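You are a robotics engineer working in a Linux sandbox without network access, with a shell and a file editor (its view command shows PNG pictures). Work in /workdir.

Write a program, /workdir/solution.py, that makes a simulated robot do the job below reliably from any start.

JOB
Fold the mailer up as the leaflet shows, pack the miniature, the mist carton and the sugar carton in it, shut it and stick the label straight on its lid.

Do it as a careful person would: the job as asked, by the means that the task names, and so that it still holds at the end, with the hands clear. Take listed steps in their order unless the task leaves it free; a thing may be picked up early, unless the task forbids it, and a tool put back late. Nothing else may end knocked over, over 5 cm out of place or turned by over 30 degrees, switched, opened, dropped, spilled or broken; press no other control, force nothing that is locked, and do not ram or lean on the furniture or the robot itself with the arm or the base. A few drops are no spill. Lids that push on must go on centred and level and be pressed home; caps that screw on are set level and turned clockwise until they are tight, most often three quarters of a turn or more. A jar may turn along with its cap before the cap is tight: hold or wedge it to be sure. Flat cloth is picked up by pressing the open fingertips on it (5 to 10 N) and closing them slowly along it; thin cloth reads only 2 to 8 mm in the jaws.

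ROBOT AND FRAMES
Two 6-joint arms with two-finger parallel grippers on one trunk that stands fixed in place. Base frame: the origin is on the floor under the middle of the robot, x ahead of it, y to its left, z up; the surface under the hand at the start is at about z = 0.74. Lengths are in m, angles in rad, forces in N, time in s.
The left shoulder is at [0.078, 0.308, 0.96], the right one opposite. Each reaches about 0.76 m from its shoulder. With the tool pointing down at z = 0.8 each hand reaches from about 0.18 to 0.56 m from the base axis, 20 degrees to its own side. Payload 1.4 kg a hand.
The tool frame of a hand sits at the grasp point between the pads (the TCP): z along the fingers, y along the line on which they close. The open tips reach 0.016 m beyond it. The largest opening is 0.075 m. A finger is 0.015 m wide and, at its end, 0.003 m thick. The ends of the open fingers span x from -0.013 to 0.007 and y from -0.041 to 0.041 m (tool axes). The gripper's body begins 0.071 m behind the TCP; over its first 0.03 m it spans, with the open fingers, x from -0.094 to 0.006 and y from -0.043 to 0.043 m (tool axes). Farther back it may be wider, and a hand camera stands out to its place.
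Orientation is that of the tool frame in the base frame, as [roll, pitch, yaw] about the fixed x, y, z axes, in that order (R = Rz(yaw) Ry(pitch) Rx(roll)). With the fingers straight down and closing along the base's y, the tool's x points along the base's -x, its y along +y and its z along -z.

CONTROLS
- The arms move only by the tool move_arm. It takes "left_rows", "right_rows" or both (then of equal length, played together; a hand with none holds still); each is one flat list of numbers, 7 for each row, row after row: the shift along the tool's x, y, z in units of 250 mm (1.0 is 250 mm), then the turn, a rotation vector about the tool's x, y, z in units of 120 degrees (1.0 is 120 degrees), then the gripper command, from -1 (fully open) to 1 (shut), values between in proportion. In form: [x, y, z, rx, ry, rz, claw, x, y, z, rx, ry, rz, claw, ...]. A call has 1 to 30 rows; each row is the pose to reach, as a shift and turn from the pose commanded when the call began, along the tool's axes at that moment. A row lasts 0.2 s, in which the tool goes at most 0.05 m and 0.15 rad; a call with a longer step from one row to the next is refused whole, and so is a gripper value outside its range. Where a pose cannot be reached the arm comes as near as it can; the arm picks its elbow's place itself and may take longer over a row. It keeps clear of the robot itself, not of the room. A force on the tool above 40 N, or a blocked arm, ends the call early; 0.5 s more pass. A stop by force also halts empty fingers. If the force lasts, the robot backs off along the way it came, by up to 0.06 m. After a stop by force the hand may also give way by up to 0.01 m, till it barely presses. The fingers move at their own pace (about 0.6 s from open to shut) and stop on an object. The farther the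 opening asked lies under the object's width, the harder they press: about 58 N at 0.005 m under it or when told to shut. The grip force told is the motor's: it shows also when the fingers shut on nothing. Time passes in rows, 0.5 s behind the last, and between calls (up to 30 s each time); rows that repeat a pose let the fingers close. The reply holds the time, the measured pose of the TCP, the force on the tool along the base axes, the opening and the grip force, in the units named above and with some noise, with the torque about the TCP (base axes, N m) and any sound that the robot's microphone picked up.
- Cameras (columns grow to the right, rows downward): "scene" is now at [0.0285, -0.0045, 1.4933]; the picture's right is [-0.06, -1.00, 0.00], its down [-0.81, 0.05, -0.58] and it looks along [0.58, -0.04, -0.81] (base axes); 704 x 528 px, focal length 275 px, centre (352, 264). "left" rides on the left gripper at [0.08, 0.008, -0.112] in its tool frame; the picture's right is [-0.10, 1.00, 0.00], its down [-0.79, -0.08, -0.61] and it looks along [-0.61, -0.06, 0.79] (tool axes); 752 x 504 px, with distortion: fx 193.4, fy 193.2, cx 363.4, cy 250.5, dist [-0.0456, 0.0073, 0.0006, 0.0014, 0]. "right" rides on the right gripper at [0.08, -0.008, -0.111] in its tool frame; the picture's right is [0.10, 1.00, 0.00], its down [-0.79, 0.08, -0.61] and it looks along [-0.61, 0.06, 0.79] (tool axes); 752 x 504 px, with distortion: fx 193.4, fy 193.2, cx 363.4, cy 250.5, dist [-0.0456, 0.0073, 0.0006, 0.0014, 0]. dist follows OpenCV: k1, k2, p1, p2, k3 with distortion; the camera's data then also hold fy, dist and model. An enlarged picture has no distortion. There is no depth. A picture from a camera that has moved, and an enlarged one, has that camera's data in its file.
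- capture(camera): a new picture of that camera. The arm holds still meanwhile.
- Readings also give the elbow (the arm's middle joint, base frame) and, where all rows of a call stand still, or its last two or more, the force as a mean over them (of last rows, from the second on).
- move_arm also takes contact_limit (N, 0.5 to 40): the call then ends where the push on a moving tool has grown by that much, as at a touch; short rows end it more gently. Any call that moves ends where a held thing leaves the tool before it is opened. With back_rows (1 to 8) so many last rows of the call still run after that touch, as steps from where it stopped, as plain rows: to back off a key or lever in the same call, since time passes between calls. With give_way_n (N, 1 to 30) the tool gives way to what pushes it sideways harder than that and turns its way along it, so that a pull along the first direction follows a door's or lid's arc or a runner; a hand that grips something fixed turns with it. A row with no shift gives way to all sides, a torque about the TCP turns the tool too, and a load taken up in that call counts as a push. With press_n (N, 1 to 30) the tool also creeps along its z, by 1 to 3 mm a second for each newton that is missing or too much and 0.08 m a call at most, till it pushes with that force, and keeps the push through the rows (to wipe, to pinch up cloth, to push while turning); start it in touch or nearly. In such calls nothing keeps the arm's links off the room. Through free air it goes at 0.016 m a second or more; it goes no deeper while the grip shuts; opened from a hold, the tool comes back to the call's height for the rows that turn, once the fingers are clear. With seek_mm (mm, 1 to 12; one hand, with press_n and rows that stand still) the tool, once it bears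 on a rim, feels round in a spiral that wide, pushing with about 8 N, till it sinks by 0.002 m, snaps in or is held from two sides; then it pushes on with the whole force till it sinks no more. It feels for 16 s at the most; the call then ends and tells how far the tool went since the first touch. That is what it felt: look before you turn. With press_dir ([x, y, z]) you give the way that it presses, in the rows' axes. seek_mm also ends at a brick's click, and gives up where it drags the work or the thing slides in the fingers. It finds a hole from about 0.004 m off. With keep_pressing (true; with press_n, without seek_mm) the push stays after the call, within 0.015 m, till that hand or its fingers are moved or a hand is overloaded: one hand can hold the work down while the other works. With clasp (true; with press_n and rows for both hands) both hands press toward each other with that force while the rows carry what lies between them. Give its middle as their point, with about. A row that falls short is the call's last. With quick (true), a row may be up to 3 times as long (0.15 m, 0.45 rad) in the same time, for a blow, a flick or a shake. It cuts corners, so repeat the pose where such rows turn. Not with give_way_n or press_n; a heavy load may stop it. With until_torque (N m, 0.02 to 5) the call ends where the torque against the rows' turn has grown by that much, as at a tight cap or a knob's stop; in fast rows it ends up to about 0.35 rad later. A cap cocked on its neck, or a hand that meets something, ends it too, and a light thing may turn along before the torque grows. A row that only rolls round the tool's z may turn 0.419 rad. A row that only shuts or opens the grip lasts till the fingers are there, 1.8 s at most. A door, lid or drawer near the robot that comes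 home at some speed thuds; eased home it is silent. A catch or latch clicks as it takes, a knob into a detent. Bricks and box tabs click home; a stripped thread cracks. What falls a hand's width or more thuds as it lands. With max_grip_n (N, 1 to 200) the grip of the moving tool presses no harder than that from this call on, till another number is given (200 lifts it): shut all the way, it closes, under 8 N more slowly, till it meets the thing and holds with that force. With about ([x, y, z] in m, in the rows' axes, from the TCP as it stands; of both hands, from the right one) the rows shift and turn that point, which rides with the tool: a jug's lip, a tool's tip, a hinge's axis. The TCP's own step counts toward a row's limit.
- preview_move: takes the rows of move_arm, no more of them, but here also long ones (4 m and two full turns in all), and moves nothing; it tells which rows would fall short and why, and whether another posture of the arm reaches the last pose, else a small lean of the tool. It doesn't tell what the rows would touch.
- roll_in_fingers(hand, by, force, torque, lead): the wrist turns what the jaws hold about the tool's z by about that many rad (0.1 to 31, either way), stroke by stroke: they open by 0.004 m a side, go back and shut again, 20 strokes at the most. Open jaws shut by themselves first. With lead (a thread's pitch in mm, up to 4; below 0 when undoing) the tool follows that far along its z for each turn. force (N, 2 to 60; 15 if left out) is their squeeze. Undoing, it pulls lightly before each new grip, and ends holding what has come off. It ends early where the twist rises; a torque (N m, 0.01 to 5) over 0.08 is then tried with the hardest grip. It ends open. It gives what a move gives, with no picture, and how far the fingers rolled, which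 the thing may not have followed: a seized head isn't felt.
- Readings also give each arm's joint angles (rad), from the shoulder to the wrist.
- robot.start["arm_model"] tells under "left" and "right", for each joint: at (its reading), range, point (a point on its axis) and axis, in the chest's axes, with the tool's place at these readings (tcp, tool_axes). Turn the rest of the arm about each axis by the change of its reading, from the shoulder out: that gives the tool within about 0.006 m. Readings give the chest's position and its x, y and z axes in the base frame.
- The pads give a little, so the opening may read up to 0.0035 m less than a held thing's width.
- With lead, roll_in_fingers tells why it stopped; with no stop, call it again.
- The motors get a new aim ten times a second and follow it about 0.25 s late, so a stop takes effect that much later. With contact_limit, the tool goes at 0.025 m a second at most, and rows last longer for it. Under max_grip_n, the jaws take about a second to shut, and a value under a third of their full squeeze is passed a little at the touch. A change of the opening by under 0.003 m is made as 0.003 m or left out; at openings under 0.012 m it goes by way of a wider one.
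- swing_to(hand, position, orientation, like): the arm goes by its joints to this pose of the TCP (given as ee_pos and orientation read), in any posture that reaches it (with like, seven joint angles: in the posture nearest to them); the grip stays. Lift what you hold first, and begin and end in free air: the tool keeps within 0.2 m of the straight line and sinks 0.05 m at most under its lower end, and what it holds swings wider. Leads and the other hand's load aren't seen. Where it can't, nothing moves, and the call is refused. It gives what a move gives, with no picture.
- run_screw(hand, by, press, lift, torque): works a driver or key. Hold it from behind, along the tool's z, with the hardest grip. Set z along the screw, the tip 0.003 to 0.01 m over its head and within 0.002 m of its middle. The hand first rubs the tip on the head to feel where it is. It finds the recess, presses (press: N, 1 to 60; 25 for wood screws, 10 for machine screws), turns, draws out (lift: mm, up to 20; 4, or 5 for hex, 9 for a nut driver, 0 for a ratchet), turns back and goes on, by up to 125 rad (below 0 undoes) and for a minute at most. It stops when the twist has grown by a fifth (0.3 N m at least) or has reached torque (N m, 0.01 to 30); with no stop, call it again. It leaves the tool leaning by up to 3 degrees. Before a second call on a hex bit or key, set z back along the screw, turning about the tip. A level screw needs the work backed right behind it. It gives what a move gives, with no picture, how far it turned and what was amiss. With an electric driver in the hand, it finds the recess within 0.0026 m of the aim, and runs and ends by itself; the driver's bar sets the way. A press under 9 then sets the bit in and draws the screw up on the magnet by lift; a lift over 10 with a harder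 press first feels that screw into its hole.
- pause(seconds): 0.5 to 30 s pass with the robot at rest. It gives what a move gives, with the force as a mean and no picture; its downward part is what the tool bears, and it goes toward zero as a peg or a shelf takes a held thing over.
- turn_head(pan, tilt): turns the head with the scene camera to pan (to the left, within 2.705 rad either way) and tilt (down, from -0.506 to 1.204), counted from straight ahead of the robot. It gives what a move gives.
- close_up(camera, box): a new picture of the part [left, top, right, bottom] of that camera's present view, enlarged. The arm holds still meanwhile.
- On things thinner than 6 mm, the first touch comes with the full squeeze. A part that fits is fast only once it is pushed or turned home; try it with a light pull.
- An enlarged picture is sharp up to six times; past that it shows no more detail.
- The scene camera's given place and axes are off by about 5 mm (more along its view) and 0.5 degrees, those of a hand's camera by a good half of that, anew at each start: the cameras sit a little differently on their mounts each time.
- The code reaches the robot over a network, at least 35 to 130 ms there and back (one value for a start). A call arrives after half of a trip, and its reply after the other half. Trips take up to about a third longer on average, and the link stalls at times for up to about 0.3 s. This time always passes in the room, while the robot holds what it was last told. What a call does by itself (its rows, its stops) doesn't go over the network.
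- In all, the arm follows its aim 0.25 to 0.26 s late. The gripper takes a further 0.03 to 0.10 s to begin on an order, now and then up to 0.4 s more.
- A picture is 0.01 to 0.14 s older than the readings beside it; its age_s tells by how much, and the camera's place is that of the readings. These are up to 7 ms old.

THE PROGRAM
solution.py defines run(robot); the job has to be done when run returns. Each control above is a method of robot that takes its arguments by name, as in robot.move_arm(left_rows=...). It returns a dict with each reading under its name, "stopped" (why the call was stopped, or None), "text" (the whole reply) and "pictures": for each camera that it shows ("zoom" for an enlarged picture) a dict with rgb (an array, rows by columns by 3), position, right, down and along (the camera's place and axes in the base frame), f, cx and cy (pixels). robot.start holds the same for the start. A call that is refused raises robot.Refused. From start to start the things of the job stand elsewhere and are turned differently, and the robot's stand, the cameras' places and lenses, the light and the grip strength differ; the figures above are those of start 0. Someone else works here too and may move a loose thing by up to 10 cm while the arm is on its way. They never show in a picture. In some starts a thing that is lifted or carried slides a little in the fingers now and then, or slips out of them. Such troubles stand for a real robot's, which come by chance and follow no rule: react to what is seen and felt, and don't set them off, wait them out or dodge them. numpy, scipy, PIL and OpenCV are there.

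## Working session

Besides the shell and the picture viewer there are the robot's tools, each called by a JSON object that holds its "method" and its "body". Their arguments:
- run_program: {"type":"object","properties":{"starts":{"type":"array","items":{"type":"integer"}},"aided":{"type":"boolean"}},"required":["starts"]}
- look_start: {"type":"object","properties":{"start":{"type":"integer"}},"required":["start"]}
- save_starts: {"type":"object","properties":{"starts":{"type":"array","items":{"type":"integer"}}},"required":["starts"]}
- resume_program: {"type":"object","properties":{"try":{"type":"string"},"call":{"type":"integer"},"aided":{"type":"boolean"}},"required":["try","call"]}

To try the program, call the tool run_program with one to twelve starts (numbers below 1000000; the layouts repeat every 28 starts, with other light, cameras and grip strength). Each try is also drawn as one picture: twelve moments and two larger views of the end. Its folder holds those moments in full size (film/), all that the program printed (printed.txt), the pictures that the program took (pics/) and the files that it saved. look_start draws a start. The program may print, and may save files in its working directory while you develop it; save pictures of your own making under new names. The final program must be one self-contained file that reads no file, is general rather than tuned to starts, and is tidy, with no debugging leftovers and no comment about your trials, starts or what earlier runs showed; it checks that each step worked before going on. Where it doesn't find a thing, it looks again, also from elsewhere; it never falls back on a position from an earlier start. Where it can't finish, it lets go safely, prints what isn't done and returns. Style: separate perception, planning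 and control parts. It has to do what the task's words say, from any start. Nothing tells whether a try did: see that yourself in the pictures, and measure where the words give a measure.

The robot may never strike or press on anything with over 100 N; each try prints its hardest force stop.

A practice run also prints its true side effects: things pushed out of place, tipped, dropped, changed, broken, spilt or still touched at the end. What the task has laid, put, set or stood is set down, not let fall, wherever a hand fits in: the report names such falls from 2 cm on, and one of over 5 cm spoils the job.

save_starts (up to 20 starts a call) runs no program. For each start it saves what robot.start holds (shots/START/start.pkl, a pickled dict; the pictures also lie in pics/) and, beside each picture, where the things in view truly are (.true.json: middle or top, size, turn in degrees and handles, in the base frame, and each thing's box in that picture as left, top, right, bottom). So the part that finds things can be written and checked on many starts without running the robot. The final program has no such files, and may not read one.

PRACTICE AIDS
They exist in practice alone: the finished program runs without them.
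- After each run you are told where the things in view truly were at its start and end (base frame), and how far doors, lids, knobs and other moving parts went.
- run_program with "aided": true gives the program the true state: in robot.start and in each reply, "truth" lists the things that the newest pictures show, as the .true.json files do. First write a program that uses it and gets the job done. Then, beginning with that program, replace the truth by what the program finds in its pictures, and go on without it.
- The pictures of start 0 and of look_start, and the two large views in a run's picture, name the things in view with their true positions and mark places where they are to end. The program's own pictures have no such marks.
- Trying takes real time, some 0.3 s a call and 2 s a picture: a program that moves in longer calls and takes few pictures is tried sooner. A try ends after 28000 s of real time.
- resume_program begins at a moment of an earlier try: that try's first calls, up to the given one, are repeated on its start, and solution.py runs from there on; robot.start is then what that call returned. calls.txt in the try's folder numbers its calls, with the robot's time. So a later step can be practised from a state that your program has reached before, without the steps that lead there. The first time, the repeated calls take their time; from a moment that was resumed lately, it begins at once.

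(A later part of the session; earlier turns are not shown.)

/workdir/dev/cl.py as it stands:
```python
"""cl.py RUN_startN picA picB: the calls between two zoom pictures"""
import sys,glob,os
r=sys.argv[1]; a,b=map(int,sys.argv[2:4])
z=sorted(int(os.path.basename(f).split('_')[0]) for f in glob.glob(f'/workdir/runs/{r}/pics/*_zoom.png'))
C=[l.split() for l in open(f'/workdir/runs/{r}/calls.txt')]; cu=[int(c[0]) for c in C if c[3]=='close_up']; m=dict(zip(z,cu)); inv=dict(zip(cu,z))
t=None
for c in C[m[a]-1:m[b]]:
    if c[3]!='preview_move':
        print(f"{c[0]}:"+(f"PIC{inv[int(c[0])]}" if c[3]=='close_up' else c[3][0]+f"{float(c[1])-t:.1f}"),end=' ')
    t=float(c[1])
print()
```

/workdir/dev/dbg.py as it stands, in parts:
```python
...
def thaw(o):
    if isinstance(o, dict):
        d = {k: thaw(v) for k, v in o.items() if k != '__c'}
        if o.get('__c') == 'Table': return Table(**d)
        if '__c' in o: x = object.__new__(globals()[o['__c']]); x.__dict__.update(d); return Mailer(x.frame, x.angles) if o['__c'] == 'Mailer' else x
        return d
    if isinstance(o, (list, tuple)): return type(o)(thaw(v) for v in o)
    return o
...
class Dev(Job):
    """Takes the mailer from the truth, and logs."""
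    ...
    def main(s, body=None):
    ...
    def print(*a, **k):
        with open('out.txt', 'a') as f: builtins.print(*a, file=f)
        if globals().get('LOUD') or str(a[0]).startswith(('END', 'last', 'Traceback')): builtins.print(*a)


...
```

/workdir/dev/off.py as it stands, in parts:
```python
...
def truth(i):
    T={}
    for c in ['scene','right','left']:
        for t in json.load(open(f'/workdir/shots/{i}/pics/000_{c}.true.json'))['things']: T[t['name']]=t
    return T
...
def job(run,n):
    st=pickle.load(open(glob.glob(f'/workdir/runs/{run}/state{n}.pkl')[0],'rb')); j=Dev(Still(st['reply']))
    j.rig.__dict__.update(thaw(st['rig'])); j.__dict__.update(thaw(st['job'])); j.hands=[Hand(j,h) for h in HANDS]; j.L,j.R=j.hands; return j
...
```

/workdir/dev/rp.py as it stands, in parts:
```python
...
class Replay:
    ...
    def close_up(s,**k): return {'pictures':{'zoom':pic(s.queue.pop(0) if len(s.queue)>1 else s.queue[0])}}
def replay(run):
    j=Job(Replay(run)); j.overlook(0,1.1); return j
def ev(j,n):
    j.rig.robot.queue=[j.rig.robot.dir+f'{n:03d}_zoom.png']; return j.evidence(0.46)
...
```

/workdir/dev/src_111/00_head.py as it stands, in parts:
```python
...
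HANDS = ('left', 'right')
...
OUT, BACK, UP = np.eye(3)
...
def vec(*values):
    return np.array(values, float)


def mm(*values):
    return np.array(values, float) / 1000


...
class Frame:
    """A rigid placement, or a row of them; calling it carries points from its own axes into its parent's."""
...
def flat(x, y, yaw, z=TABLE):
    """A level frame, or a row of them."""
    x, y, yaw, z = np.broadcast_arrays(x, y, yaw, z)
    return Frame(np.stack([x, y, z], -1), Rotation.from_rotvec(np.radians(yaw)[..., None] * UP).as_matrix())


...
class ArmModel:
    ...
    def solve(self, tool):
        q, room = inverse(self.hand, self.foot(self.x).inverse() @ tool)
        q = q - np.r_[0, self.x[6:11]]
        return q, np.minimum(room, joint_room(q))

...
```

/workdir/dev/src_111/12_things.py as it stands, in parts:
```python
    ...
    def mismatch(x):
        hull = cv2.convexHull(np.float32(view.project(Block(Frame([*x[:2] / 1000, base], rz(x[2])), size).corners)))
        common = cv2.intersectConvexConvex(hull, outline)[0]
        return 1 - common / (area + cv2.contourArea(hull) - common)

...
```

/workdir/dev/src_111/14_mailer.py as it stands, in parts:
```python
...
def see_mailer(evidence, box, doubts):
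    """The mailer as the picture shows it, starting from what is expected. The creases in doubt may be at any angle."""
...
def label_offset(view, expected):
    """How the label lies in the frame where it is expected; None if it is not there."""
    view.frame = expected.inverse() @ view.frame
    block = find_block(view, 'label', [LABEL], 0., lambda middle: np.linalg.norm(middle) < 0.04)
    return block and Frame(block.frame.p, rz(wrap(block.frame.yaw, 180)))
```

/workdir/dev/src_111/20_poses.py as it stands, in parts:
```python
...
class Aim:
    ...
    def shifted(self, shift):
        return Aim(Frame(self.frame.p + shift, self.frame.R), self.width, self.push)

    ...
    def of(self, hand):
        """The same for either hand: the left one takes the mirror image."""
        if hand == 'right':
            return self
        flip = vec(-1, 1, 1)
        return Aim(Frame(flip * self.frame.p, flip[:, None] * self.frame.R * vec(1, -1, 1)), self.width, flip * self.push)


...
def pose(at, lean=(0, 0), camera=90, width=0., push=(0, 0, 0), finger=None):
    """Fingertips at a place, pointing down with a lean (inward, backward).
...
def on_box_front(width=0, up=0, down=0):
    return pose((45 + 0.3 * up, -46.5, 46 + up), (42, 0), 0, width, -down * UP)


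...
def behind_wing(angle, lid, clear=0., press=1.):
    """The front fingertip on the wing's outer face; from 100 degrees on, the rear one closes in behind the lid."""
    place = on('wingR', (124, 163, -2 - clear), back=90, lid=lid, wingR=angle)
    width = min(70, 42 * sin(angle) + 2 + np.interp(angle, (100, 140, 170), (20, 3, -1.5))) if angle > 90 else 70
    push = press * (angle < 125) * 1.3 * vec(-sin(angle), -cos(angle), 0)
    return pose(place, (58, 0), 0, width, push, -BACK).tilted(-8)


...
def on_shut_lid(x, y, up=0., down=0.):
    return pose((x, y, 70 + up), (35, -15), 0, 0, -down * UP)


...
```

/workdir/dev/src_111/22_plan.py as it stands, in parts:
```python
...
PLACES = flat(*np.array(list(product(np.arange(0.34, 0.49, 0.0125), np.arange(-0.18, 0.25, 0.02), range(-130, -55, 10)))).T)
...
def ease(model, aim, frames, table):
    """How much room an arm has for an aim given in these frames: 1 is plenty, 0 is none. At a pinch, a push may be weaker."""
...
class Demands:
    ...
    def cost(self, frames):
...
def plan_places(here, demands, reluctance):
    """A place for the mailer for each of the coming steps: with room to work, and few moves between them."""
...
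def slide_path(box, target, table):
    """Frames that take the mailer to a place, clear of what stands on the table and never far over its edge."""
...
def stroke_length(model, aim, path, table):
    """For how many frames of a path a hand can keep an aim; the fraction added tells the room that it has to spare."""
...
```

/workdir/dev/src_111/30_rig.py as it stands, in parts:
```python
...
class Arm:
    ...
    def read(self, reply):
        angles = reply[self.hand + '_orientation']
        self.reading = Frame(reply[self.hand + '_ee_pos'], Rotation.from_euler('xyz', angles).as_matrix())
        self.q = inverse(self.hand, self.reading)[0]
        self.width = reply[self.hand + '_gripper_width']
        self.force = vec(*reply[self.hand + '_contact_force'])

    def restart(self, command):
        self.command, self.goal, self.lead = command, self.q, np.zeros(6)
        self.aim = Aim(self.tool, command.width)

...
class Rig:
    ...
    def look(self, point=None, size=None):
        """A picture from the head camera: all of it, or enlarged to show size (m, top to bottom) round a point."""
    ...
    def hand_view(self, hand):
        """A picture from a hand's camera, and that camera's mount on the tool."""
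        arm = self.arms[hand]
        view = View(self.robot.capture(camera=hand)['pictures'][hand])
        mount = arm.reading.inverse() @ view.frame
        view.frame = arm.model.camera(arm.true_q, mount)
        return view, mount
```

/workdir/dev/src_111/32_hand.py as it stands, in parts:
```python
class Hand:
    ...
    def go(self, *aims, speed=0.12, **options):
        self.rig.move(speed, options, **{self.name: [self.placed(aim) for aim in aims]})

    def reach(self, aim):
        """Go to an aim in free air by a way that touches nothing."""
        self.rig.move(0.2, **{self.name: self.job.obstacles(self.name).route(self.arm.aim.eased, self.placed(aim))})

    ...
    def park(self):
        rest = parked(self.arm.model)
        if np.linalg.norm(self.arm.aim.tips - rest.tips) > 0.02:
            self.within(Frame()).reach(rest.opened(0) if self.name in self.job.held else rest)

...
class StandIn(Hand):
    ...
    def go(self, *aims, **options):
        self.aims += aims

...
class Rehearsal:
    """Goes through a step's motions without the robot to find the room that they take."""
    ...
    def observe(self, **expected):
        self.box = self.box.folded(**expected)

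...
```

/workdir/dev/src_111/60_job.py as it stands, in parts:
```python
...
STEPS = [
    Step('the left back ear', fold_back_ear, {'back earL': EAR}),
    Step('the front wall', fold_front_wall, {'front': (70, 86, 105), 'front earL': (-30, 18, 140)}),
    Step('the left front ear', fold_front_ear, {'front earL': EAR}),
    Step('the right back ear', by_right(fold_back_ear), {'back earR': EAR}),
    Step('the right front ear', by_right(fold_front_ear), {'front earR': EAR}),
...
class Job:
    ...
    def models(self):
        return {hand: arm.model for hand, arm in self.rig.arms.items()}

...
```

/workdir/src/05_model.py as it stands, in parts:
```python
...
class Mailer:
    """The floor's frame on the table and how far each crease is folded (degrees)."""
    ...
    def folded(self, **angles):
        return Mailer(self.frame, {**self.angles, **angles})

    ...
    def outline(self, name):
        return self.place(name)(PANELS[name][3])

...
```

View /workdir/pics/m1.png

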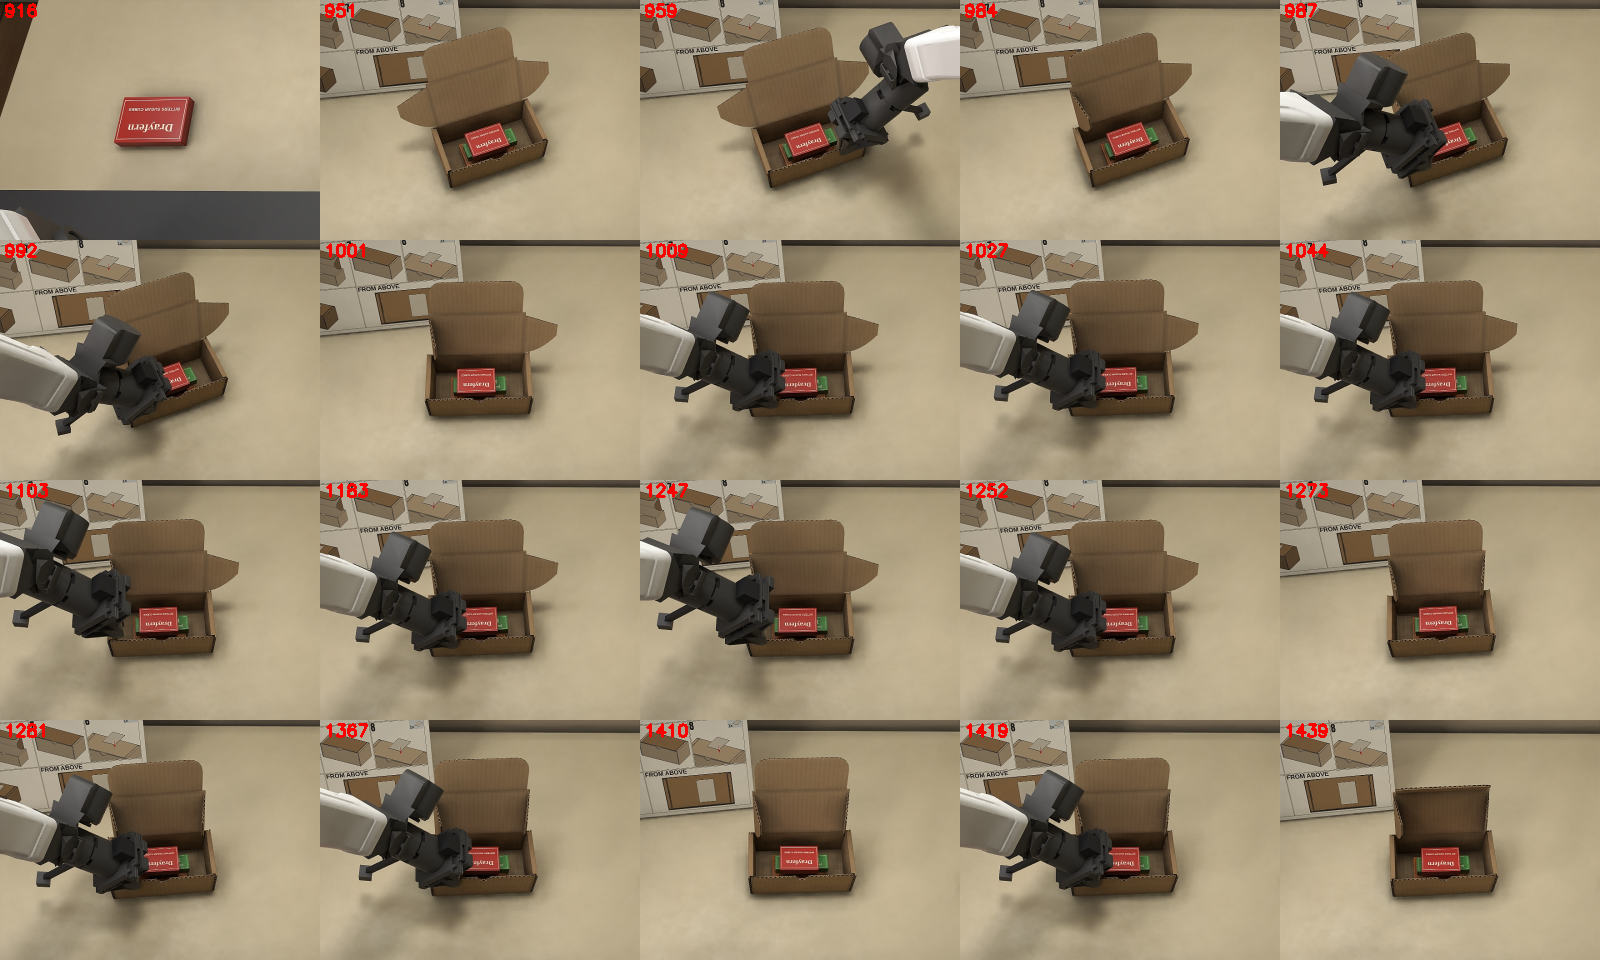

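View /workdir/pics/m.png

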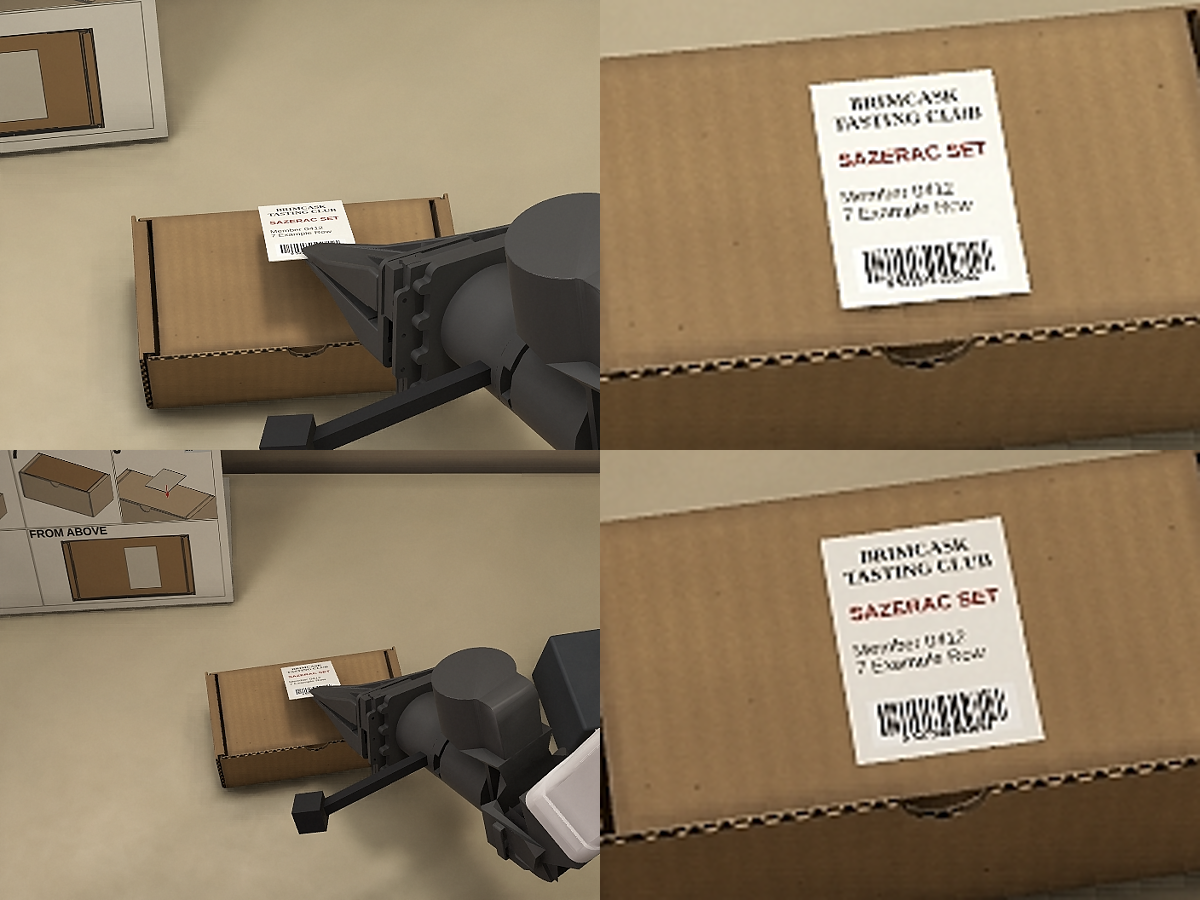

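```bash
cd /workdir; grep -n "^def on_shut_lid" -A5 src/20_poses.py; grep -n "^def on_box_front" -A6 src/20_poses.py; cat > /tmp/a.py <<'E'
exec(open('/workdir/dev/rp.py').read())
j=replay('112_start521')
sh=[Mailer(Frame())]
for st in STEPS: sh.append(sh[-1].folded(**st.usual))
for n,k,yaw in ((951,10,-68),(984,11,-68),(1001,11,-90),(1096,11,-90),(1244,11,-90),(1273,12,-88),(1410,12,-88)):
    e=ev(j,n); v=e.view; c=v.frame.p+v.frame.R[:,2]*0
    # centre of the picture on z=.78
    d=v.frame.R@vec(*((v.size/2-v.centre)/v.f),1); p=v.frame.p+d*(0.78-v.frame.p[2])/d[2]
    F=flat(p[0],p[1],yaw)@Frame(mm(0,-50,0))
    b=see_mailer(e,Mailer(F,sh[k].angles),()); 
    print(n,b.frame.p.round(3),round(b.frame.yaw),round(e.mismatch(b),2),end=' | ')
    for h in HANDS:
        m=j.models[h]; a=on_box_front().of(h); P=Frame([b.frame.p],[b.frame.R])
        print(h,ease(m,a,P,j.table).round(2),ease(m,a.shifted(0.025*UP),P,j.table).round(2),m.solve(b.frame@a.frame)[1].round(2),m.solve(b.frame@a.frame)[0].round(2),end=' ')
    print()
E
python3 /tmp/a.py
```

```text
209:def on_shut_lid(x, y, up=0., down=0.):
210-    return pose((x, y, 70 + up), (35, -15), 0, 0, -down * UP)
211-
212-
213-def touches(box, stretched):
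214-    """Ways in which a hand can press on the mailer to drag it: on flat card or on the shut lid. A stretched hand leans more."""
120:def on_box_front(width=0, up=0, down=0):
121-    return pose((45 + 0.3 * up, -46.5, 46 + up), (42, 0), 0, width, -down * UP)
122-
123-
124-def on_back_ear(wall, lean, width=0, up=0, down=0):
125-    grip = on('back earR', (121, 88.5, 1.5), back=wall, **{'back earR': 90})
126-    return pose(grip + 13 * vec(0, sin(lean), -cos(lean)) + up * UP, (0, lean), 90, width, -down * UP)
951 [0.399 0.001 0.74 ] -70 0.02 | left [1.] [1.] 0.69 [ 0.65  0.35  2.36 -0.22  1.2  -0.44] right [1.] [1.] 0.6 [ 0.43  0.61  1.85  0.61  0.84 -1.46] 
984 [ 0.4   -0.003  0.74 ] -69 0.02 | left [1.] [1.] 0.7 [ 0.66  0.36  2.35 -0.23  1.22 -0.42] right [1.] [1.] 0.56 [ 0.42  0.62  1.83  0.65  0.84 -1.5 ] 
1001 [0.389 0.021 0.74 ] -88 0.02 | left [1.] [1.] 0.78 [ 0.48  0.37  2.28  0.08  0.95 -0.93] right [1.] [1.] 0.89 [ 0.57  0.45  2.16  0.1   0.96 -0.89] 
1096 [0.392 0.022 0.74 ] -87 0.02 | left [1.] [1.] 0.78 [ 0.48  0.37  2.28  0.07  0.95 -0.91] right [1.] [1.] 0.92 [ 0.57  0.46  2.14  0.12  0.95 -0.91] 
1244 [0.393 0.022 0.74 ] -88 0.02 | left [1.] [1.] 0.79 [ 0.47  0.38  2.26  0.09  0.94 -0.93] right [1.] [1.] 0.91 [ 0.57  0.46  2.14  0.11  0.96 -0.89] 
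1273 [0.392 0.023 0.74 ] -86 0.03 | left [1.] [1.] 0.76 [ 0.49  0.36  2.3   0.04  0.97 -0.87] right [1.] [1.] 0.9 [ 0.56  0.47  2.11  0.16  0.94 -0.95] 
1410 [ 0.407 -0.039  0.74 ] -88 0.02 | left [1.] [1.] 0.97 [ 0.61  0.5   2.09  0.06  1.01 -0.78] right [1.] [1.] 0.86 [ 0.39  0.43  2.17  0.24  0.89 -1.11] 
```

```bash
cd /workdir && python3 dev/cl.py 112_start521 984 1061; python3 dev/cl.py 112_start521 1078 1123; python3 dev/cl.py 112_start521 1227 1298;  python3 dev/cl.py 112_start521 1376 1419; cat >> /tmp/a.py <<'E'
    if n in (1001,1273):
        j.box=b; j.skew=22
        D=[Rehearsal(j,st,s).demands for st,s in zip(STEPS[k:],sh[k:])]
        for rel in (0.3,1,3,6):
            pl=plan_places(b.frame,D,rel); print(rel,[(p.p[:2].round(3),round(p.yaw)) for p in pl[:1]],[d.cost(P)[0].round(1) for d in D])
        path=slide_path(b,plan_places(b.frame,D,.3)[0],j.table); print(path.p[:,:2].round(3).tolist(),[stroke_length(j.models[h],on_box_front().of(h),path,j.table) for h in HANDS])
E
python3 /tmp/a.py | grep -v "|"
```

```text
928:PIC984 930:m4.4 931:PIC987 933:m1.0 935:m2.1 936:PIC992 938:m2.9 940:m1.1 942:m1.0 944:m4.0 945:PIC1001 947:m6.3 948:PIC1004 950:m1.0 952:m2.2 953:PIC1009 955:m1.9 957:m1.2 959:m1.0 961:m3.9 962:PIC1018 964:m6.3 965:PIC1022 967:m1.0 969:m2.2 970:PIC1027 972:m2.0 974:m1.2 976:m0.9 978:m3.9 979:PIC1036 981:m6.4 982:PIC1039 984:m1.0 986:m2.1 987:PIC1044 989:m2.0 991:m1.2 993:m1.0 995:m4.0 996:PIC1053 998:m6.4 999:PIC1056 1001:m1.0 1003:m2.3 1004:PIC1061 
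1021:PIC1078 1023:m2.0 1025:m1.2 1027:m1.0 1029:m4.0 1030:PIC1088 1032:m6.4 1033:PIC1091 1035:m0.9 1037:m2.2 1038:PIC1096 1040:m1.4 1042:m1.0 1044:m2.0 1045:PIC1103 1047:m4.0 1048:PIC1106 1050:m6.3 1051:PIC1109 1053:m1.0 1055:m2.2 1056:PIC1114 1058:m1.9 1060:m1.2 1062:m1.0 1064:m4.0 1065:PIC1123 
1167:PIC1227 1169:m6.4 1170:PIC1230 1172:m0.9 1174:m2.4 1175:PIC1235 1177:m1.9 1179:m1.2 1181:m1.0 1183:m4.0 1184:PIC1244 1186:m6.4 1187:PIC1247 1189:m0.9 1191:m2.2 1192:PIC1252 1194:m5.3 1196:m1.1 1198:m4.9 1199:p4.5 1201:m2.0 1203:m1.1 1205:m5.4 1207:m1.7 1209:m0.9 1211:m4.0 1212:PIC1273 1214:m4.2 1215:PIC1276 1217:m0.9 1219:m2.2 1220:PIC1281 1222:m2.8 1224:m1.2 1226:m0.9 1228:m4.1 1229:PIC1290 1231:m4.1 1232:PIC1293 1234:m0.9 1236:m2.2 1237:PIC1298 
1314:PIC1376 1316:m4.4 1317:PIC1379 1319:m1.0 1321:m2.2 1322:PIC1384 1324:m2.0 1326:m1.1 1328:m1.0 1330:m4.1 1331:PIC1393 1333:m4.2 1334:PIC1396 1336:m1.0 1338:m2.1 1339:PIC1401 1341:m1.9 1343:m1.1 1345:m1.0 1347:m4.2 1348:PIC1410 1350:m4.1 1351:PIC1414 1353:m1.0 1355:m2.4 1356:PIC1419 
0.3 [(array([0.389, 0.021]), -88)] [np.float64(0.0), np.float64(0.0), np.float64(0.0), np.float64(0.7)]
1 [(array([0.389, 0.021]), -88)] [np.float64(0.0), np.float64(0.0), np.float64(0.0), np.float64(0.7)]
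3 [(array([0.389, 0.021]), -88)] [np.float64(0.0), np.float64(0.0), np.float64(0.0), np.float64(0.7)]
6 [(array([0.389, 0.021]), -88)] [np.float64(0.0), np.float64(0.0), np.float64(0.0), np.float64(0.7)]
[[0.389, 0.021], [0.389, 0.021], [0.389, 0.021], [0.389, 0.021]] [np.float64(4.45), np.float64(4.45)]
0.3 [(array([0.392, 0.023]), -86)] [np.float64(0.0), np.float64(0.0), np.float64(0.1)]
1 [(array([0.392, 0.023]), -86)] [np.float64(0.0), np.float64(0.0), np.float64(0.1)]
3 [(array([0.392, 0.023]), -86)] [np.float64(0.0), np.float64(0.0), np.float64(0.1)]
6 [(array([0.392, 0.023]), -86)] [np.float64(0.0), np.float64(0.0), np.float64(0.1)]
[[0.392, 0.023], [0.392, 0.023], [0.392, 0.023], [0.392, 0.023]] [np.float64(4.45), np.float64(4.45)]
```

```bash
cd /workdir && cat dev/all.py dev/mk.sh; cat > dev/sv.py <<'E'
def run(robot):
    j = Dev(robot); j.main(lambda: None)
E
sh dev/mk.sh dev/sv.py; grep -n "^class ArmModel" -A62 src/00_head.py
```

```text
def run(robot):
    Dev(robot).main()
#!/bin/bash
# usage: mk.sh main.py [state.pkl ...]
cd /workdir; cat src/*.py dev/dbg.py $1 > solution.py; shift
if [ -n "$1" ]; then python3 -c "
import sys
print('\nSTATES =', repr([open(f,'rb').read() for f in sys.argv[1:]]))" "$@" >> solution.py; fi
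python3 -m py_compile solution.py
199:class ArmModel:
200-    """Where the tool and its camera truly are, given the joint angles."""
201-
202-    # Standard deviations of: the arm's foot (shift, turn), five joint zeros, the camera's mount (shift, turn).
203-    SPREAD = vec(.012, .012, .006, .02, .02, .02, .02, .02, .04, .04, .05, .002, .002, .002, .004, .004, .004)
204-
205-    def __init__(self, hand):
206-        self.hand = hand
207-        self.x = np.zeros(len(self.SPREAD))
208-        self.shyness = 0.   # the further distance from the robot's body that refused moves have taught it
209-
210-    def foot(self, x):
211-        origin = shoulder(self.hand)
212-        return Frame(origin).nudged(x) @ Frame(-origin)
213-
214-    def tool(self, q, x=None):
215-        x = self.x if x is None else x
216-        return self.foot(x) @ forward(self.hand, q + np.r_[0, x[6:11]])
217-
218-    def camera(self, q, mount, x=None):
219-        x = self.x if x is None else x
220-        return self.tool(q, x) @ mount.nudged(x[11:])
221-
222-    def solve(self, tool):
223-        q, room = inverse(self.hand, self.foot(self.x).inverse() @ tool)
224-        q = q - np.r_[0, self.x[6:11]]
225-        return q, np.minimum(room, joint_room(q))
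226-
227-    def wrist_motor(self, q, tool):
228-        """The middle of the motor that stands out from the wrist."""
229-        roll = SIDE[self.hand] * (q[..., 5:] + self.x[10])
230-        return tool.p - tool.R @ WRIST_TO_TCP - 0.085 * (np.cos(roll) * tool.R[..., 0] + np.sin(roll) * tool.R[..., 1])
231-
232-    def parts(self, q, width):
233-        """The arm's links and the pieces of its hand, each as points round a convex body."""
234-        tool, joints, _ = chain(self.hand, q + np.r_[0, self.x[6:11]])
235-        ends = [*joints[1:5], self.wrist_motor(q, tool)]
236-        links = [(np.linspace(a, b, 8)[:, None] + radius * BALL).reshape(-1, 3)
237-                 for a, b, radius in zip(ends, ends[1:], (0.04, 0.033, 0.03, 0.03))]
238-        foot = self.foot(self.x)
239-        return [foot(link) for link in links] + [foot(tool(piece)) for piece in hand_pieces(round(width * 500))]
```

{"method": "run_program", "body": {"starts": [521], "aided": true}}

```text
start 521: the program ran to its end; ended at 80 s after 67 calls; force stops 0; side effects: none; picture: runs/113_start521/film.png
truly, at the start (base frame, m): mailer middle [0.29, -0.065, 0.741], turned -95.0 degrees; miniature middle [0.416, 0.206, 0.75], turned -114.0 degrees; mailer inside top [0.294, -0.065, 0.743], turned -95.0 degrees; mist carton middle [0.286, 0.259, 0.748], turned -9.0 degrees; sugar carton middle [0.22, 0.12, 0.748], turned 94.0 degrees; label middle [0.299, -0.44, 0.815], turned -81.0 degrees; mailer right back ear middle [0.359, -0.181, 0.741], turned to 0.0 degrees (shut 90.0, open 0.0); mailer right lid wing middle [0.438, -0.184, 0.741], turned to 0.0 degrees (shut 90.0, open 0.0); mailer right outer wall middle [0.279, -0.191, 0.741], turned to -0.0 degrees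 (shut 90.0, open 0.0); mailer right wall top middle [0.276, -0.228, 0.741], turned to -0.0 degrees (shut 90.0, open 0.0); mailer back wall middle [0.37, -0.072, 0.741], turned to -0.0 degrees (shut 90.0, open 0.0); mailer right inner wall middle [0.273, -0.264, 0.741], turned to -0.0 degrees (shut 90.0, open 0.0); mailer lid middle [0.448, -0.078, 0.741], turned to -0.0 degrees (shut 90.0, open 0.0); mailer left outer wall middle [0.301, 0.062, 0.741], turned to -0.0 degrees (shut 90.0, open 0.0); mailer left wall top middle [0.304, 0.099, 0.741], turned to -0.0 degrees (shut 90.0, open 0.0); mailer left front ear middle [0.222, 0.052, 0.741], turned to -0.0 degrees (shut 90.0, open 0.0)
truly, at the end (base frame, m): mailer middle [0.29, -0.065, 0.741], turned -95.0 degrees; miniature middle [0.416, 0.206, 0.75], turned -114.0 degrees; mailer inside top [0.294, -0.065, 0.743], turned -95.0 degrees; mist carton middle [0.286, 0.259, 0.748], turned -9.0 degrees; sugar carton middle [0.22, 0.12, 0.748], turned 94.0 degrees; label middle [0.299, -0.44, 0.815], turned -81.0 degrees; label feeder middle [0.348, -0.432, 0.777], turned -81.0 degrees; mailer right inner wall middle [0.273, -0.264, 0.741], turned to -0.0 degrees (shut 90.0, open 0.0); mailer right wall top middle [0.276, -0.228, 0.741], turned to -0.0 degrees (shut 90.0, open 0.0); mailer right outer wall middle [0.279, -0.191, 0.741], turned to -0.0 degrees (shut 90.0, open 0.0); mailer right front ear middle [0.203, -0.168, 0.741], turned to -0.0 degrees (shut 90.0, open 0.0); mailer right back ear middle [0.359, -0.181, 0.741], turned to 0.0 degrees (shut 90.0, open 0.0)
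truly, parts that move: mailer right back ear turns from 90 (shut) to 0 (open) degrees: 0 at the start, 0 to 0 on the way, 0 at the end; mailer right lid wing turns from 90 (shut) to 0 (open) degrees: 0 at the start, 0 to 0 on the way, 0 at the end; mailer right outer wall turns from 90 (shut) to 0 (open) degrees: -0 at the start, -0 to -0 on the way, -0 at the end; mailer right wall top turns from 90 (shut) to 0 (open) degrees: -0 at the start, -0 to -0 on the way, -0 at the end; mailer back wall turns from 90 (shut) to 0 (open) degrees: -0 at the start, -0 to -0 on the way, -0 at the end; mailer right inner wall turns from 90 (shut) to 0 (open) degrees: -0 at the start, -0 to -0 on the way, -0 at the end; mailer lid turns from 90 (shut) to 0 (open) degrees: -0 at the start, -0 to -0 on the way, -0 at the end; mailer left outer wall turns from 90 (shut) to 0 (open) degrees: -0 at the start, -0 to -0 on the way, -0 at the end
last state 67 t 80.0
```

```bash
cd /workdir && cp dev/sol_112.py solution.py; cat > /tmp/a.py <<'E'
exec(open('/workdir/dev/rp.py').read())
j=job('113_start521',67)
for h in HANDS: print(j.models[h].x.round(3))
sh=[Mailer(Frame())]
for st in STEPS: sh.append(sh[-1].folded(**st.usual))
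D=[Rehearsal(j,st,s).demands for st,s in zip(STEPS[11:],sh[11:])]
for p in ((.4,-.003,-69),(.389,.021,-88),(.392,.022,-87),(.39,.02,-90),(.407,-.039,-88)):
    F=flat(*p); P=Frame([F.p],[F.R]); print(p,[d.cost(P)[0].round(1) for d in D],[(q.p[:2].round(3),round(q.yaw)) for q in plan_places(F,D,1.)[:1]])
F=flat(.392,.022,-87)
for a in D[0].aims['right']:
    q,r=j.models['right'].solve(F@a.frame); print((F@a.frame).p.round(3),q.round(2),r.round(2))
E
python3 /tmp/a.py; grep -n "^def behind_wing" -A10 src/20_poses.py; sed -n 60,142p src/14_mailer.py
```

```text
[-0.001 -0.001 -0.003  0.005 -0.039 -0.004  0.032  0.002  0.013 -0.019 -0.028  0.001  0.001 -0.001  0.003 -0.004 -0.   ]
[-0.018 -0.004 -0.004 -0.005 -0.023 -0.003  0.01  -0.008 -0.029 -0.01   0.055 -0.004  0.001 -0.002 -0.005 -0.007 -0.   ]
(0.4, -0.003, -69) [np.float64(40.3), np.float64(40.3), np.float64(3.3), np.float64(0.1)] [(array([0.39, 0.02]), -90)]
(0.389, 0.021, -88) [np.float64(2.2), np.float64(0.0), np.float64(0.8), np.float64(0.6)] [(array([0.39, 0.02]), -90)]
(0.392, 0.022, -87) [np.float64(38.0), np.float64(0.2), np.float64(1.6), np.float64(0.2)] [(array([0.39, 0.02]), -90)]
(0.39, 0.02, -90) [np.float64(0.0), np.float64(0.0), np.float64(0.6), np.float64(1.6)] [(array([0.39, 0.02]), -90)]
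(0.407, -0.039, -88) [np.float64(40.3), np.float64(4.4), np.float64(0.0), np.float64(0.0)] [(array([ 0.403, -0.04 ]), -100)]
[ 0.521 -0.154  0.895] [ 0.07  1.17  0.54  1.6   0.56 -1.6 ] -0.07
[ 0.518 -0.109  0.855] [ 0.16  1.09  0.84  1.23  0.55 -1.43] 0.15
[ 0.498 -0.11   0.864] [ 0.16  0.97  1.05  1.14  0.55 -1.42] 0.27
[ 0.488 -0.11   0.867] [ 0.17  0.91  1.13  1.1   0.55 -1.42] 0.33
[ 0.479 -0.108  0.869] [ 0.17  0.87  1.21  1.06  0.55 -1.4 ] 0.39
[ 0.469 -0.105  0.87 ] [ 0.18  0.82  1.29  1.01  0.55 -1.38] 0.46
[ 0.457 -0.096  0.871] [ 0.21  0.76  1.39  0.93  0.56 -1.34] 0.51
[ 0.449 -0.084  0.871] [ 0.24  0.73  1.44  0.86  0.56 -1.28] 0.51
[ 0.444 -0.071  0.872] [ 0.27  0.71  1.48  0.79  0.56 -1.22] 0.52
[ 0.44  -0.057  0.871] [ 0.3   0.7   1.5   0.73  0.57 -1.16] 0.53
[ 0.439 -0.045  0.87 ] [ 0.33  0.7   1.51  0.68  0.58 -1.11] 0.53
[ 0.44  -0.036  0.869] [ 0.35  0.71  1.5   0.65  0.58 -1.08] 0.54
[ 0.456 -0.135  0.894] [ 0.12  0.75  1.32  1.16  0.55 -1.51] 0.38
161:def behind_wing(angle, lid, clear=0., press=1.):
162-    """The front fingertip on the wing's outer face; from 100 degrees on, the rear one closes in behind the lid."""
163-    place = on('wingR', (124, 163, -2 - clear), back=90, lid=lid, wingR=angle)
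164-    width = min(70, 42 * sin(angle) + 2 + np.interp(angle, (100, 140, 170), (20, 3, -1.5))) if angle > 90 else 70
165-    push = press * (angle < 125) * 1.3 * vec(-sin(angle), -cos(angle), 0)
166-    return pose(place, (58, 0), 0, width, push, -BACK).tilted(-8)
167-
168-
169-def on_flap(angle, lid, width=0., clear=0., skew=0.):
170-    """The jaws round the flap's corner."""
171-    place = on('flap', (50 + 0.77 * clear, 230 + 0.64 * clear, 1.5), back=90, lid=lid, flap=angle)
        normals = np.vstack([normals @ box.place(name).R.T for name, (_, normals) in CUT_EDGES.items()])
        rays = self.view.frame.p - points
        return np.maximum(np.sum(rays * normals, 1) / np.linalg.norm(rays, axis=1), 0) * unhidden(box, points, self.view.frame.p)

    def score(self, box, shown=None):
        lines = self.view.sample(self.lines, self.view.project(self.edges(box)))
        return self.card[self.cover(box)].sum() + 30 * lines @ (self.shown(box) if shown is None else shown)

    def mismatch(self, box):
        """The share of the evidence that speaks against the mailer being like this."""
        sign = np.where(self.cover(box), -1, 1)
        return np.sum(sign * self.card > 0.5) / max(np.sum(self.card > 0.5), 1)


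def fit_mailer(evidence, box, creases, coarsest):
    """Shift and turn the mailer and fold these creases, by ever smaller steps, till it agrees best with the picture."""
    def varied(x):
        return Mailer(box.frame @ Frame(mm(*x[:2], 0), rz(x[2])), {**box.angles, **{c: box.angles[c] + a for c, a in zip(creases, x[3:])}})

    def score(x):
        return evidence.score(varied(x), shown) - 3 * np.abs(x[3:]).sum()

    x = np.zeros(3 + len(creases))
    for size in coarsest / 2. ** np.arange(np.log2(coarsest) + 2):
        moves = list(np.diag([size, size, size / 3] + [size] * len(creases))[:3 if size > 4 else None])
        shown = evidence.shown(varied(x))
        best, idle = score(x), 0
        for move in cycle(moves + [-move for move in moves]):
            trial = score(x + move)
            x, best, idle = (x + move, trial, 0) if trial > best else (x, best, idle + 1)
            if idle == 2 * len(moves):
                break
    return varied(x)


def search_mailer(evidence, box):
    """The mailer's place, if it has been moved a long way."""
    shifts = range(-120, 121, 40)
    guesses = [Mailer(box.frame @ Frame(mm(x, y, 0), rz(turn)), box.angles) for x, y, turn in product(shifts, shifts, range(-48, 49, 16))]
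    guesses.sort(key=lambda guess: -evidence.card[evidence.cover(guess)].sum())
    return max((fit_mailer(evidence, guess, [], 16) for guess in [box] + guesses[:4]), key=evidence.score)


def see_mailer(evidence, box, doubts):
    """The mailer as the picture shows it, starting from what is expected. The creases in doubt may be at any angle."""
    def scanned(guess):
        for _ in range(min(len(doubts), 2)):
            for crease in doubts:
                angles = range(-45, 70, 3) if crease == 'lid' else range(-6, 130, 3)
                guess = max((guess.folded(**{crease: angle}) for angle in [guess.angles[crease], *angles]), key=evidence.score)
            guess = fit_mailer(evidence, guess, sorted({*guess.loose, *doubts}), 8)
        return guess

    fit = fit_mailer(evidence, box, box.loose, 32)
    return max(scanned(fit), scanned(box), key=evidence.score) if doubts else fit


def uneven(view, box, front, back):
    """The share of a strip across the mailer's top (mm from its middle) that is not like plain card."""
    light = view.sample(view.light, view.project(box.frame(lattice(mm(-66, front, 69), mm(66, back, 69), 0.001))))
    return np.mean(np.abs(np.log(light / np.median(light))) > 0.22)


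def front_shows(view, box):
    """Whether the front wall's cut edge is in sight, which the flap would hide if it were outside."""
    return uneven(view, box, -53, -40) > 0.15


def lid_is_down(view, box):
    return front_shows(view, box) and uneven(view, box, -41, 36) < 0.01


def lies_in(view, box, name):
    """Whether a carton's colour shows inside the open mailer."""
    patches = cv2.morphologyEx(np.uint8(colour_mask(view, name)), cv2.MORPH_OPEN, np.ones((5, 5)))
    return patches[view.covered(Block(box.frame, mm(170, 88, 68)).corners)].mean() > 0.045


def label_offset(view, expected):
    """How the label lies in the frame where it is expected; None if it is not there."""
    view.frame = expected.inverse() @ view.frame
    block = find_block(view, 'label', [LABEL], 0., lambda middle: np.linalg.norm(middle) < 0.04)
    return block and Frame(block.frame.p, rz(wrap(block.frame.yaw, 180)))
```

```bash
cd /workdir; cmp solution.py dev/sol_112.py && echo "solution = sol_112"; sed -n 128,198p src/00_head.py
```

```text
solution = sol_112
# ----------------------------------------------------------------------------------------------
# Arm kinematics
# ----------------------------------------------------------------------------------------------

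Q_LO = vec(-2.583, -1.536, 0.035, -1.536, 0.035, -2.059)
Q_HI = vec(3.019, 2.059, 3.054, 1.536, 3.107, 2.059)
UPPER_ARM, FOREARM, FOREARM_BEND, WRIST = 0.264, 0.2522, 0.2402, 0.0738
WRIST_TO_TCP = vec(0.044, 0., 0.1667)
TIP = 0.016
OPEN = 0.075
DOWN = np.diag([-1., 1., -1.])
STIFFNESS = vec(80., 80., 80., 10., 10., 10.)   # N m / rad
BALL = np.r_[np.eye(3), -np.eye(3), list(product((-0.577, 0.577), repeat=3))]


def shoulder(hand):
    return vec(0.06, 0.3 * SIDE[hand], 0.96)


def chain(hand, q):
    """The tool's frame, and a point on and the direction of each joint's axis."""
    s = SIDE[hand]
    A = rotv([0, 0, -s * q[0]])

    def link(length, angle):
        return length * (A[:, 0] * np.sin(angle) + A[:, 2] * np.cos(angle))

    pitch = q[1] + q[2] + q[3]
    p1 = shoulder(hand) + 0.02 * A[:, 0]
    p2 = p1 + link(UPPER_ARM, q[1])
    p3 = p2 + link(FOREARM, q[1] + q[2] - FOREARM_BEND)
    p4 = p3 + link(WRIST, pitch)
    B = A @ rotv([0, pitch, 0])
    R = B @ rotv([-s * (q[4] - np.pi / 2), 0, 0]) @ rotv([0, 0, -s * q[5]])
    points = np.array([shoulder(hand), p1, p2, p3, p4, p4])
    axes = np.array([-s * A[:, 2], A[:, 1], A[:, 1], A[:, 1], -s * B[:, 0], -s * R[:, 2]])
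    return Frame(p4 + R @ WRIST_TO_TCP, R), points, axes


def forward(hand, q):
    return chain(hand, q)[0]


def joint_room(q):
    return np.minimum(q - Q_LO, Q_HI - q).min(-1)


def inverse(hand, tool):
    """Joint angles for a tool frame and the least room to a joint's end (negative: out of reach)."""
    s = SIDE[hand]
    x, y, z = (tool.p - tool.R @ WRIST_TO_TCP - shoulder(hand)).T
    yaw = np.arctan2(y, x)
    rows = tool.R.T.swapaxes(0, 1)
    ahead, aside = np.cos(yaw) * rows[0] + np.sin(yaw) * rows[1], np.cos(yaw) * rows[1] - np.sin(yaw) * rows[0]
    pitch = np.arctan2(ahead[2], rows[2][2]) % (2 * np.pi)
    r, z = np.hypot(x, y) - 0.02 - WRIST * np.sin(pitch), z - WRIST * np.cos(pitch)
    c = (r * r + z * z - UPPER_ARM ** 2 - FOREARM ** 2) / (2 * UPPER_ARM * FOREARM)
    bend = np.arccos(np.clip(c, -1, 1))
    lift = np.arctan2(r, z) - np.arctan2(FOREARM * np.sin(bend), UPPER_ARM + FOREARM * np.cos(bend))
    elbow = bend + FOREARM_BEND
    q = vec(-s * yaw, lift, elbow, pitch - lift - elbow, np.pi / 2 + s * np.arcsin(np.clip(aside[2], -1, 1)),
            -s * np.arctan2(aside[0], aside[1])).T
    return q, np.minimum(joint_room(q), (UPPER_ARM + FOREARM - np.hypot(r, z)) / 0.15)


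def levers(hand, q):
    """How the fingertips move with each joint."""
    tool, points, axes = chain(hand, q)
    return np.cross(axes, tool(vec(0, 0, TIP)) - points)
```

```bash
cd /workdir && cat > /tmp/a.py <<'E'
exec(open('/workdir/dev/rp.py').read())
j=job('113_start521',67)
sh=[Mailer(Frame())]
for st in STEPS: sh.append(sh[-1].folded(**st.usual))
D=[Rehearsal(j,st,s).demands for st,s in zip(STEPS,sh)]
J=[flat(0,y,a,0) for y,a in ((.004,3),(.004,-3),(-.004,3),(-.004,-3))]
for k,d in enumerate(D):
    good=d.costs<d.costs.min()+0.5
    C=np.array([d.cost(PLACES[good]@x) for x in J])
    F=flat(.41,0,-90)
    print(k,STEPS[k].name,'good',good.sum(),'cliffy',(C.max(0)>6).sum(),'rough',(C.max(0)>d.costs.min()+2).sum(),[ (h[0],round(min([j.models[h].solve(F@a.frame)[0][2] for a in d.aims[h]] or [9]),2)) for h in HANDS])
F=flat(.392,.022,-87); s=behind_wing(0,-25,12,0)
for off in ((0,0,0),(45,0,40),(45,0,20),(45,0,0),(30,0,20),(45,-15,40),(45,-20,30)):
    q,r=j.models['right'].solve(F@s.shifted(mm(*off)).frame); print(off,q.round(2),r.round(2))
print(s.tips, sh[11].outline('wingR').round(3).tolist())
E
python3 /tmp/a.py
```

```text
0 the left back ear good 33 cliffy 2 rough 13 [('l', np.float64(0.98)), ('r', np.float64(0.72))]
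1 the front wall good 24 cliffy 3 rough 9 [('l', np.float64(1.65)), ('r', np.float64(1.33))]
2 the left front ear good 74 cliffy 0 rough 16 [('l', np.float64(1.41)), ('r', np.float64(1.49))]
3 the right back ear good 32 cliffy 0 rough 11 [('l', np.float64(0.94)), ('r', np.float64(0.77))]
4 the right front ear good 126 cliffy 0 rough 24 [('l', np.float64(1.59)), ('r', np.float64(1.29))]
5 the back and left walls good 4 cliffy 0 rough 4 [('l', np.float64(1.3)), ('r', np.float64(0.45))]
6 the right wall good 157 cliffy 12 rough 19 [('l', np.float64(1.87)), ('r', np.float64(1.64))]
7 packing the miniature good 171 cliffy 12 rough 15 [('l', np.float64(0.87)), ('r', 9)]
8 packing the mist carton good 171 cliffy 12 rough 15 [('l', np.float64(0.88)), ('r', 9)]
9 packing the sugar carton good 171 cliffy 12 rough 15 [('l', np.float64(0.89)), ('r', 9)]
10 the left wing good 197 cliffy 20 rough 35 [('l', np.float64(0.78)), ('r', np.float64(2.01))]
11 the right wing good 301 cliffy 23 rough 49 [('l', np.float64(2.09)), ('r', np.float64(0.48))]
12 the tuck flap good 453 cliffy 23 rough 77 [('l', np.float64(2.09)), ('r', np.float64(0.73))]
13 shutting the lid good 377 cliffy 15 rough 26 [('l', np.float64(2.12)), ('r', np.float64(0.61))]
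14 the label good 338 cliffy 1 rough 20 [('l', np.float64(1.1)), ('r', np.float64(2.56))]
(0, 0, 0) [ 0.16  1.09  0.84  1.23  0.55 -1.43] 0.15
(45, 0, 40) [ 0.07  1.17  0.54  1.6   0.56 -1.6 ] -0.07
(45, 0, 20) [ 0.07  1.15  0.65  1.51  0.56 -1.6 ] 0.03
(45, 0, 0) [ 0.07  1.15  0.73  1.43  0.56 -1.6 ] 0.1
(30, 0, 20) [ 0.1   1.12  0.71  1.43  0.56 -1.55] 0.09
(45, -15, 40) [ 0.07  1.03  0.81  1.47  0.56 -1.6 ] 0.06
(45, -20, 30) [ 0.07  1.    0.9   1.41  0.56 -1.6 ] 0.13
[0.124  0.118  0.1068] [[0.082, 0.048, 0.071], [0.092, 0.048, 0.072], [0.102, 0.049, 0.075], [0.112, 0.052, 0.08], [0.122, 0.055, 0.087], [0.131, 0.059, 0.095], [0.14, 0.063, 0.105], [0.14, 0.073, 0.126], [0.082, 0.082, 0.144]]
```

```bash
cd /workdir && tail -3 runs/112_start521/calls.txt; python3 - <<'E'
st=open('/workdir/runs/113_start521/state67.pkl','rb').read()
open('/workdir/dev/lb.py','w').write('''
def run(robot):
    st = pickle.loads(ST)
    j = Dev(robot); old = thaw(st['rig'])
    for h in HANDS:
        a = j.rig.arms[h]; a.model = old['arms'][h].model; a.restart(a.command)
    j.__dict__.update({k: v for k, v in thaw(st['job']).items() if k in ('table', 'tint', 'label', 'skew', 'tilt')})
    j.rig.eye_error = old['eye_error']; j.rig.look()
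    box = Mailer(flat(.416, -.059, -84))
    for s in STEPS: box = box.folded(**s.usual)
    j.box = box
    def show(tag):
        v = j.observe(); o = label_offset(v, j.box.frame @ Frame(mm(0, 0, 69)))
        print(tag, o.p, o.yaw, j.rig.robot.truth.get('label'))
        j.look(j.box.frame(mm(0, 0, 69)), 0.1)
    def side():
        j.L.reach(pose((60, -25, 95), (0, 0), 0, 75)); robot.close_up(camera='left', box=[283, 190, 443, 310]); j.rig.hand_view('left'); j.L.park()
    def body():
        show('before'); side()
        helper = j.L
        helper.reach(on_shut_lid(0, 0, 40))
        dab = (14, 0), (5, 0), (0, 0), (0, 4), (0, 4)
        for y in (-24, -30):
            helper.go(*(on_shut_lid(0, y, *touch) for touch in dab), speed=0.06)
            print(y, helper.lag, helper.arm.force)
            helper.go(on_shut_lid(0, y, 4), on_shut_lid(0, y, 20), speed=0.06)
            helper.park(); show(y); helper.reach(on_shut_lid(0, 0, 40))
        helper.park()
    j.main(body)
ST = '''+repr(st)+'\n')
E
sh dev/mk.sh dev/lb.py
```

```text
1513 1760.9 s move_arm
1514 1761.0 s close_up
1515 1761.1 s close_up
```

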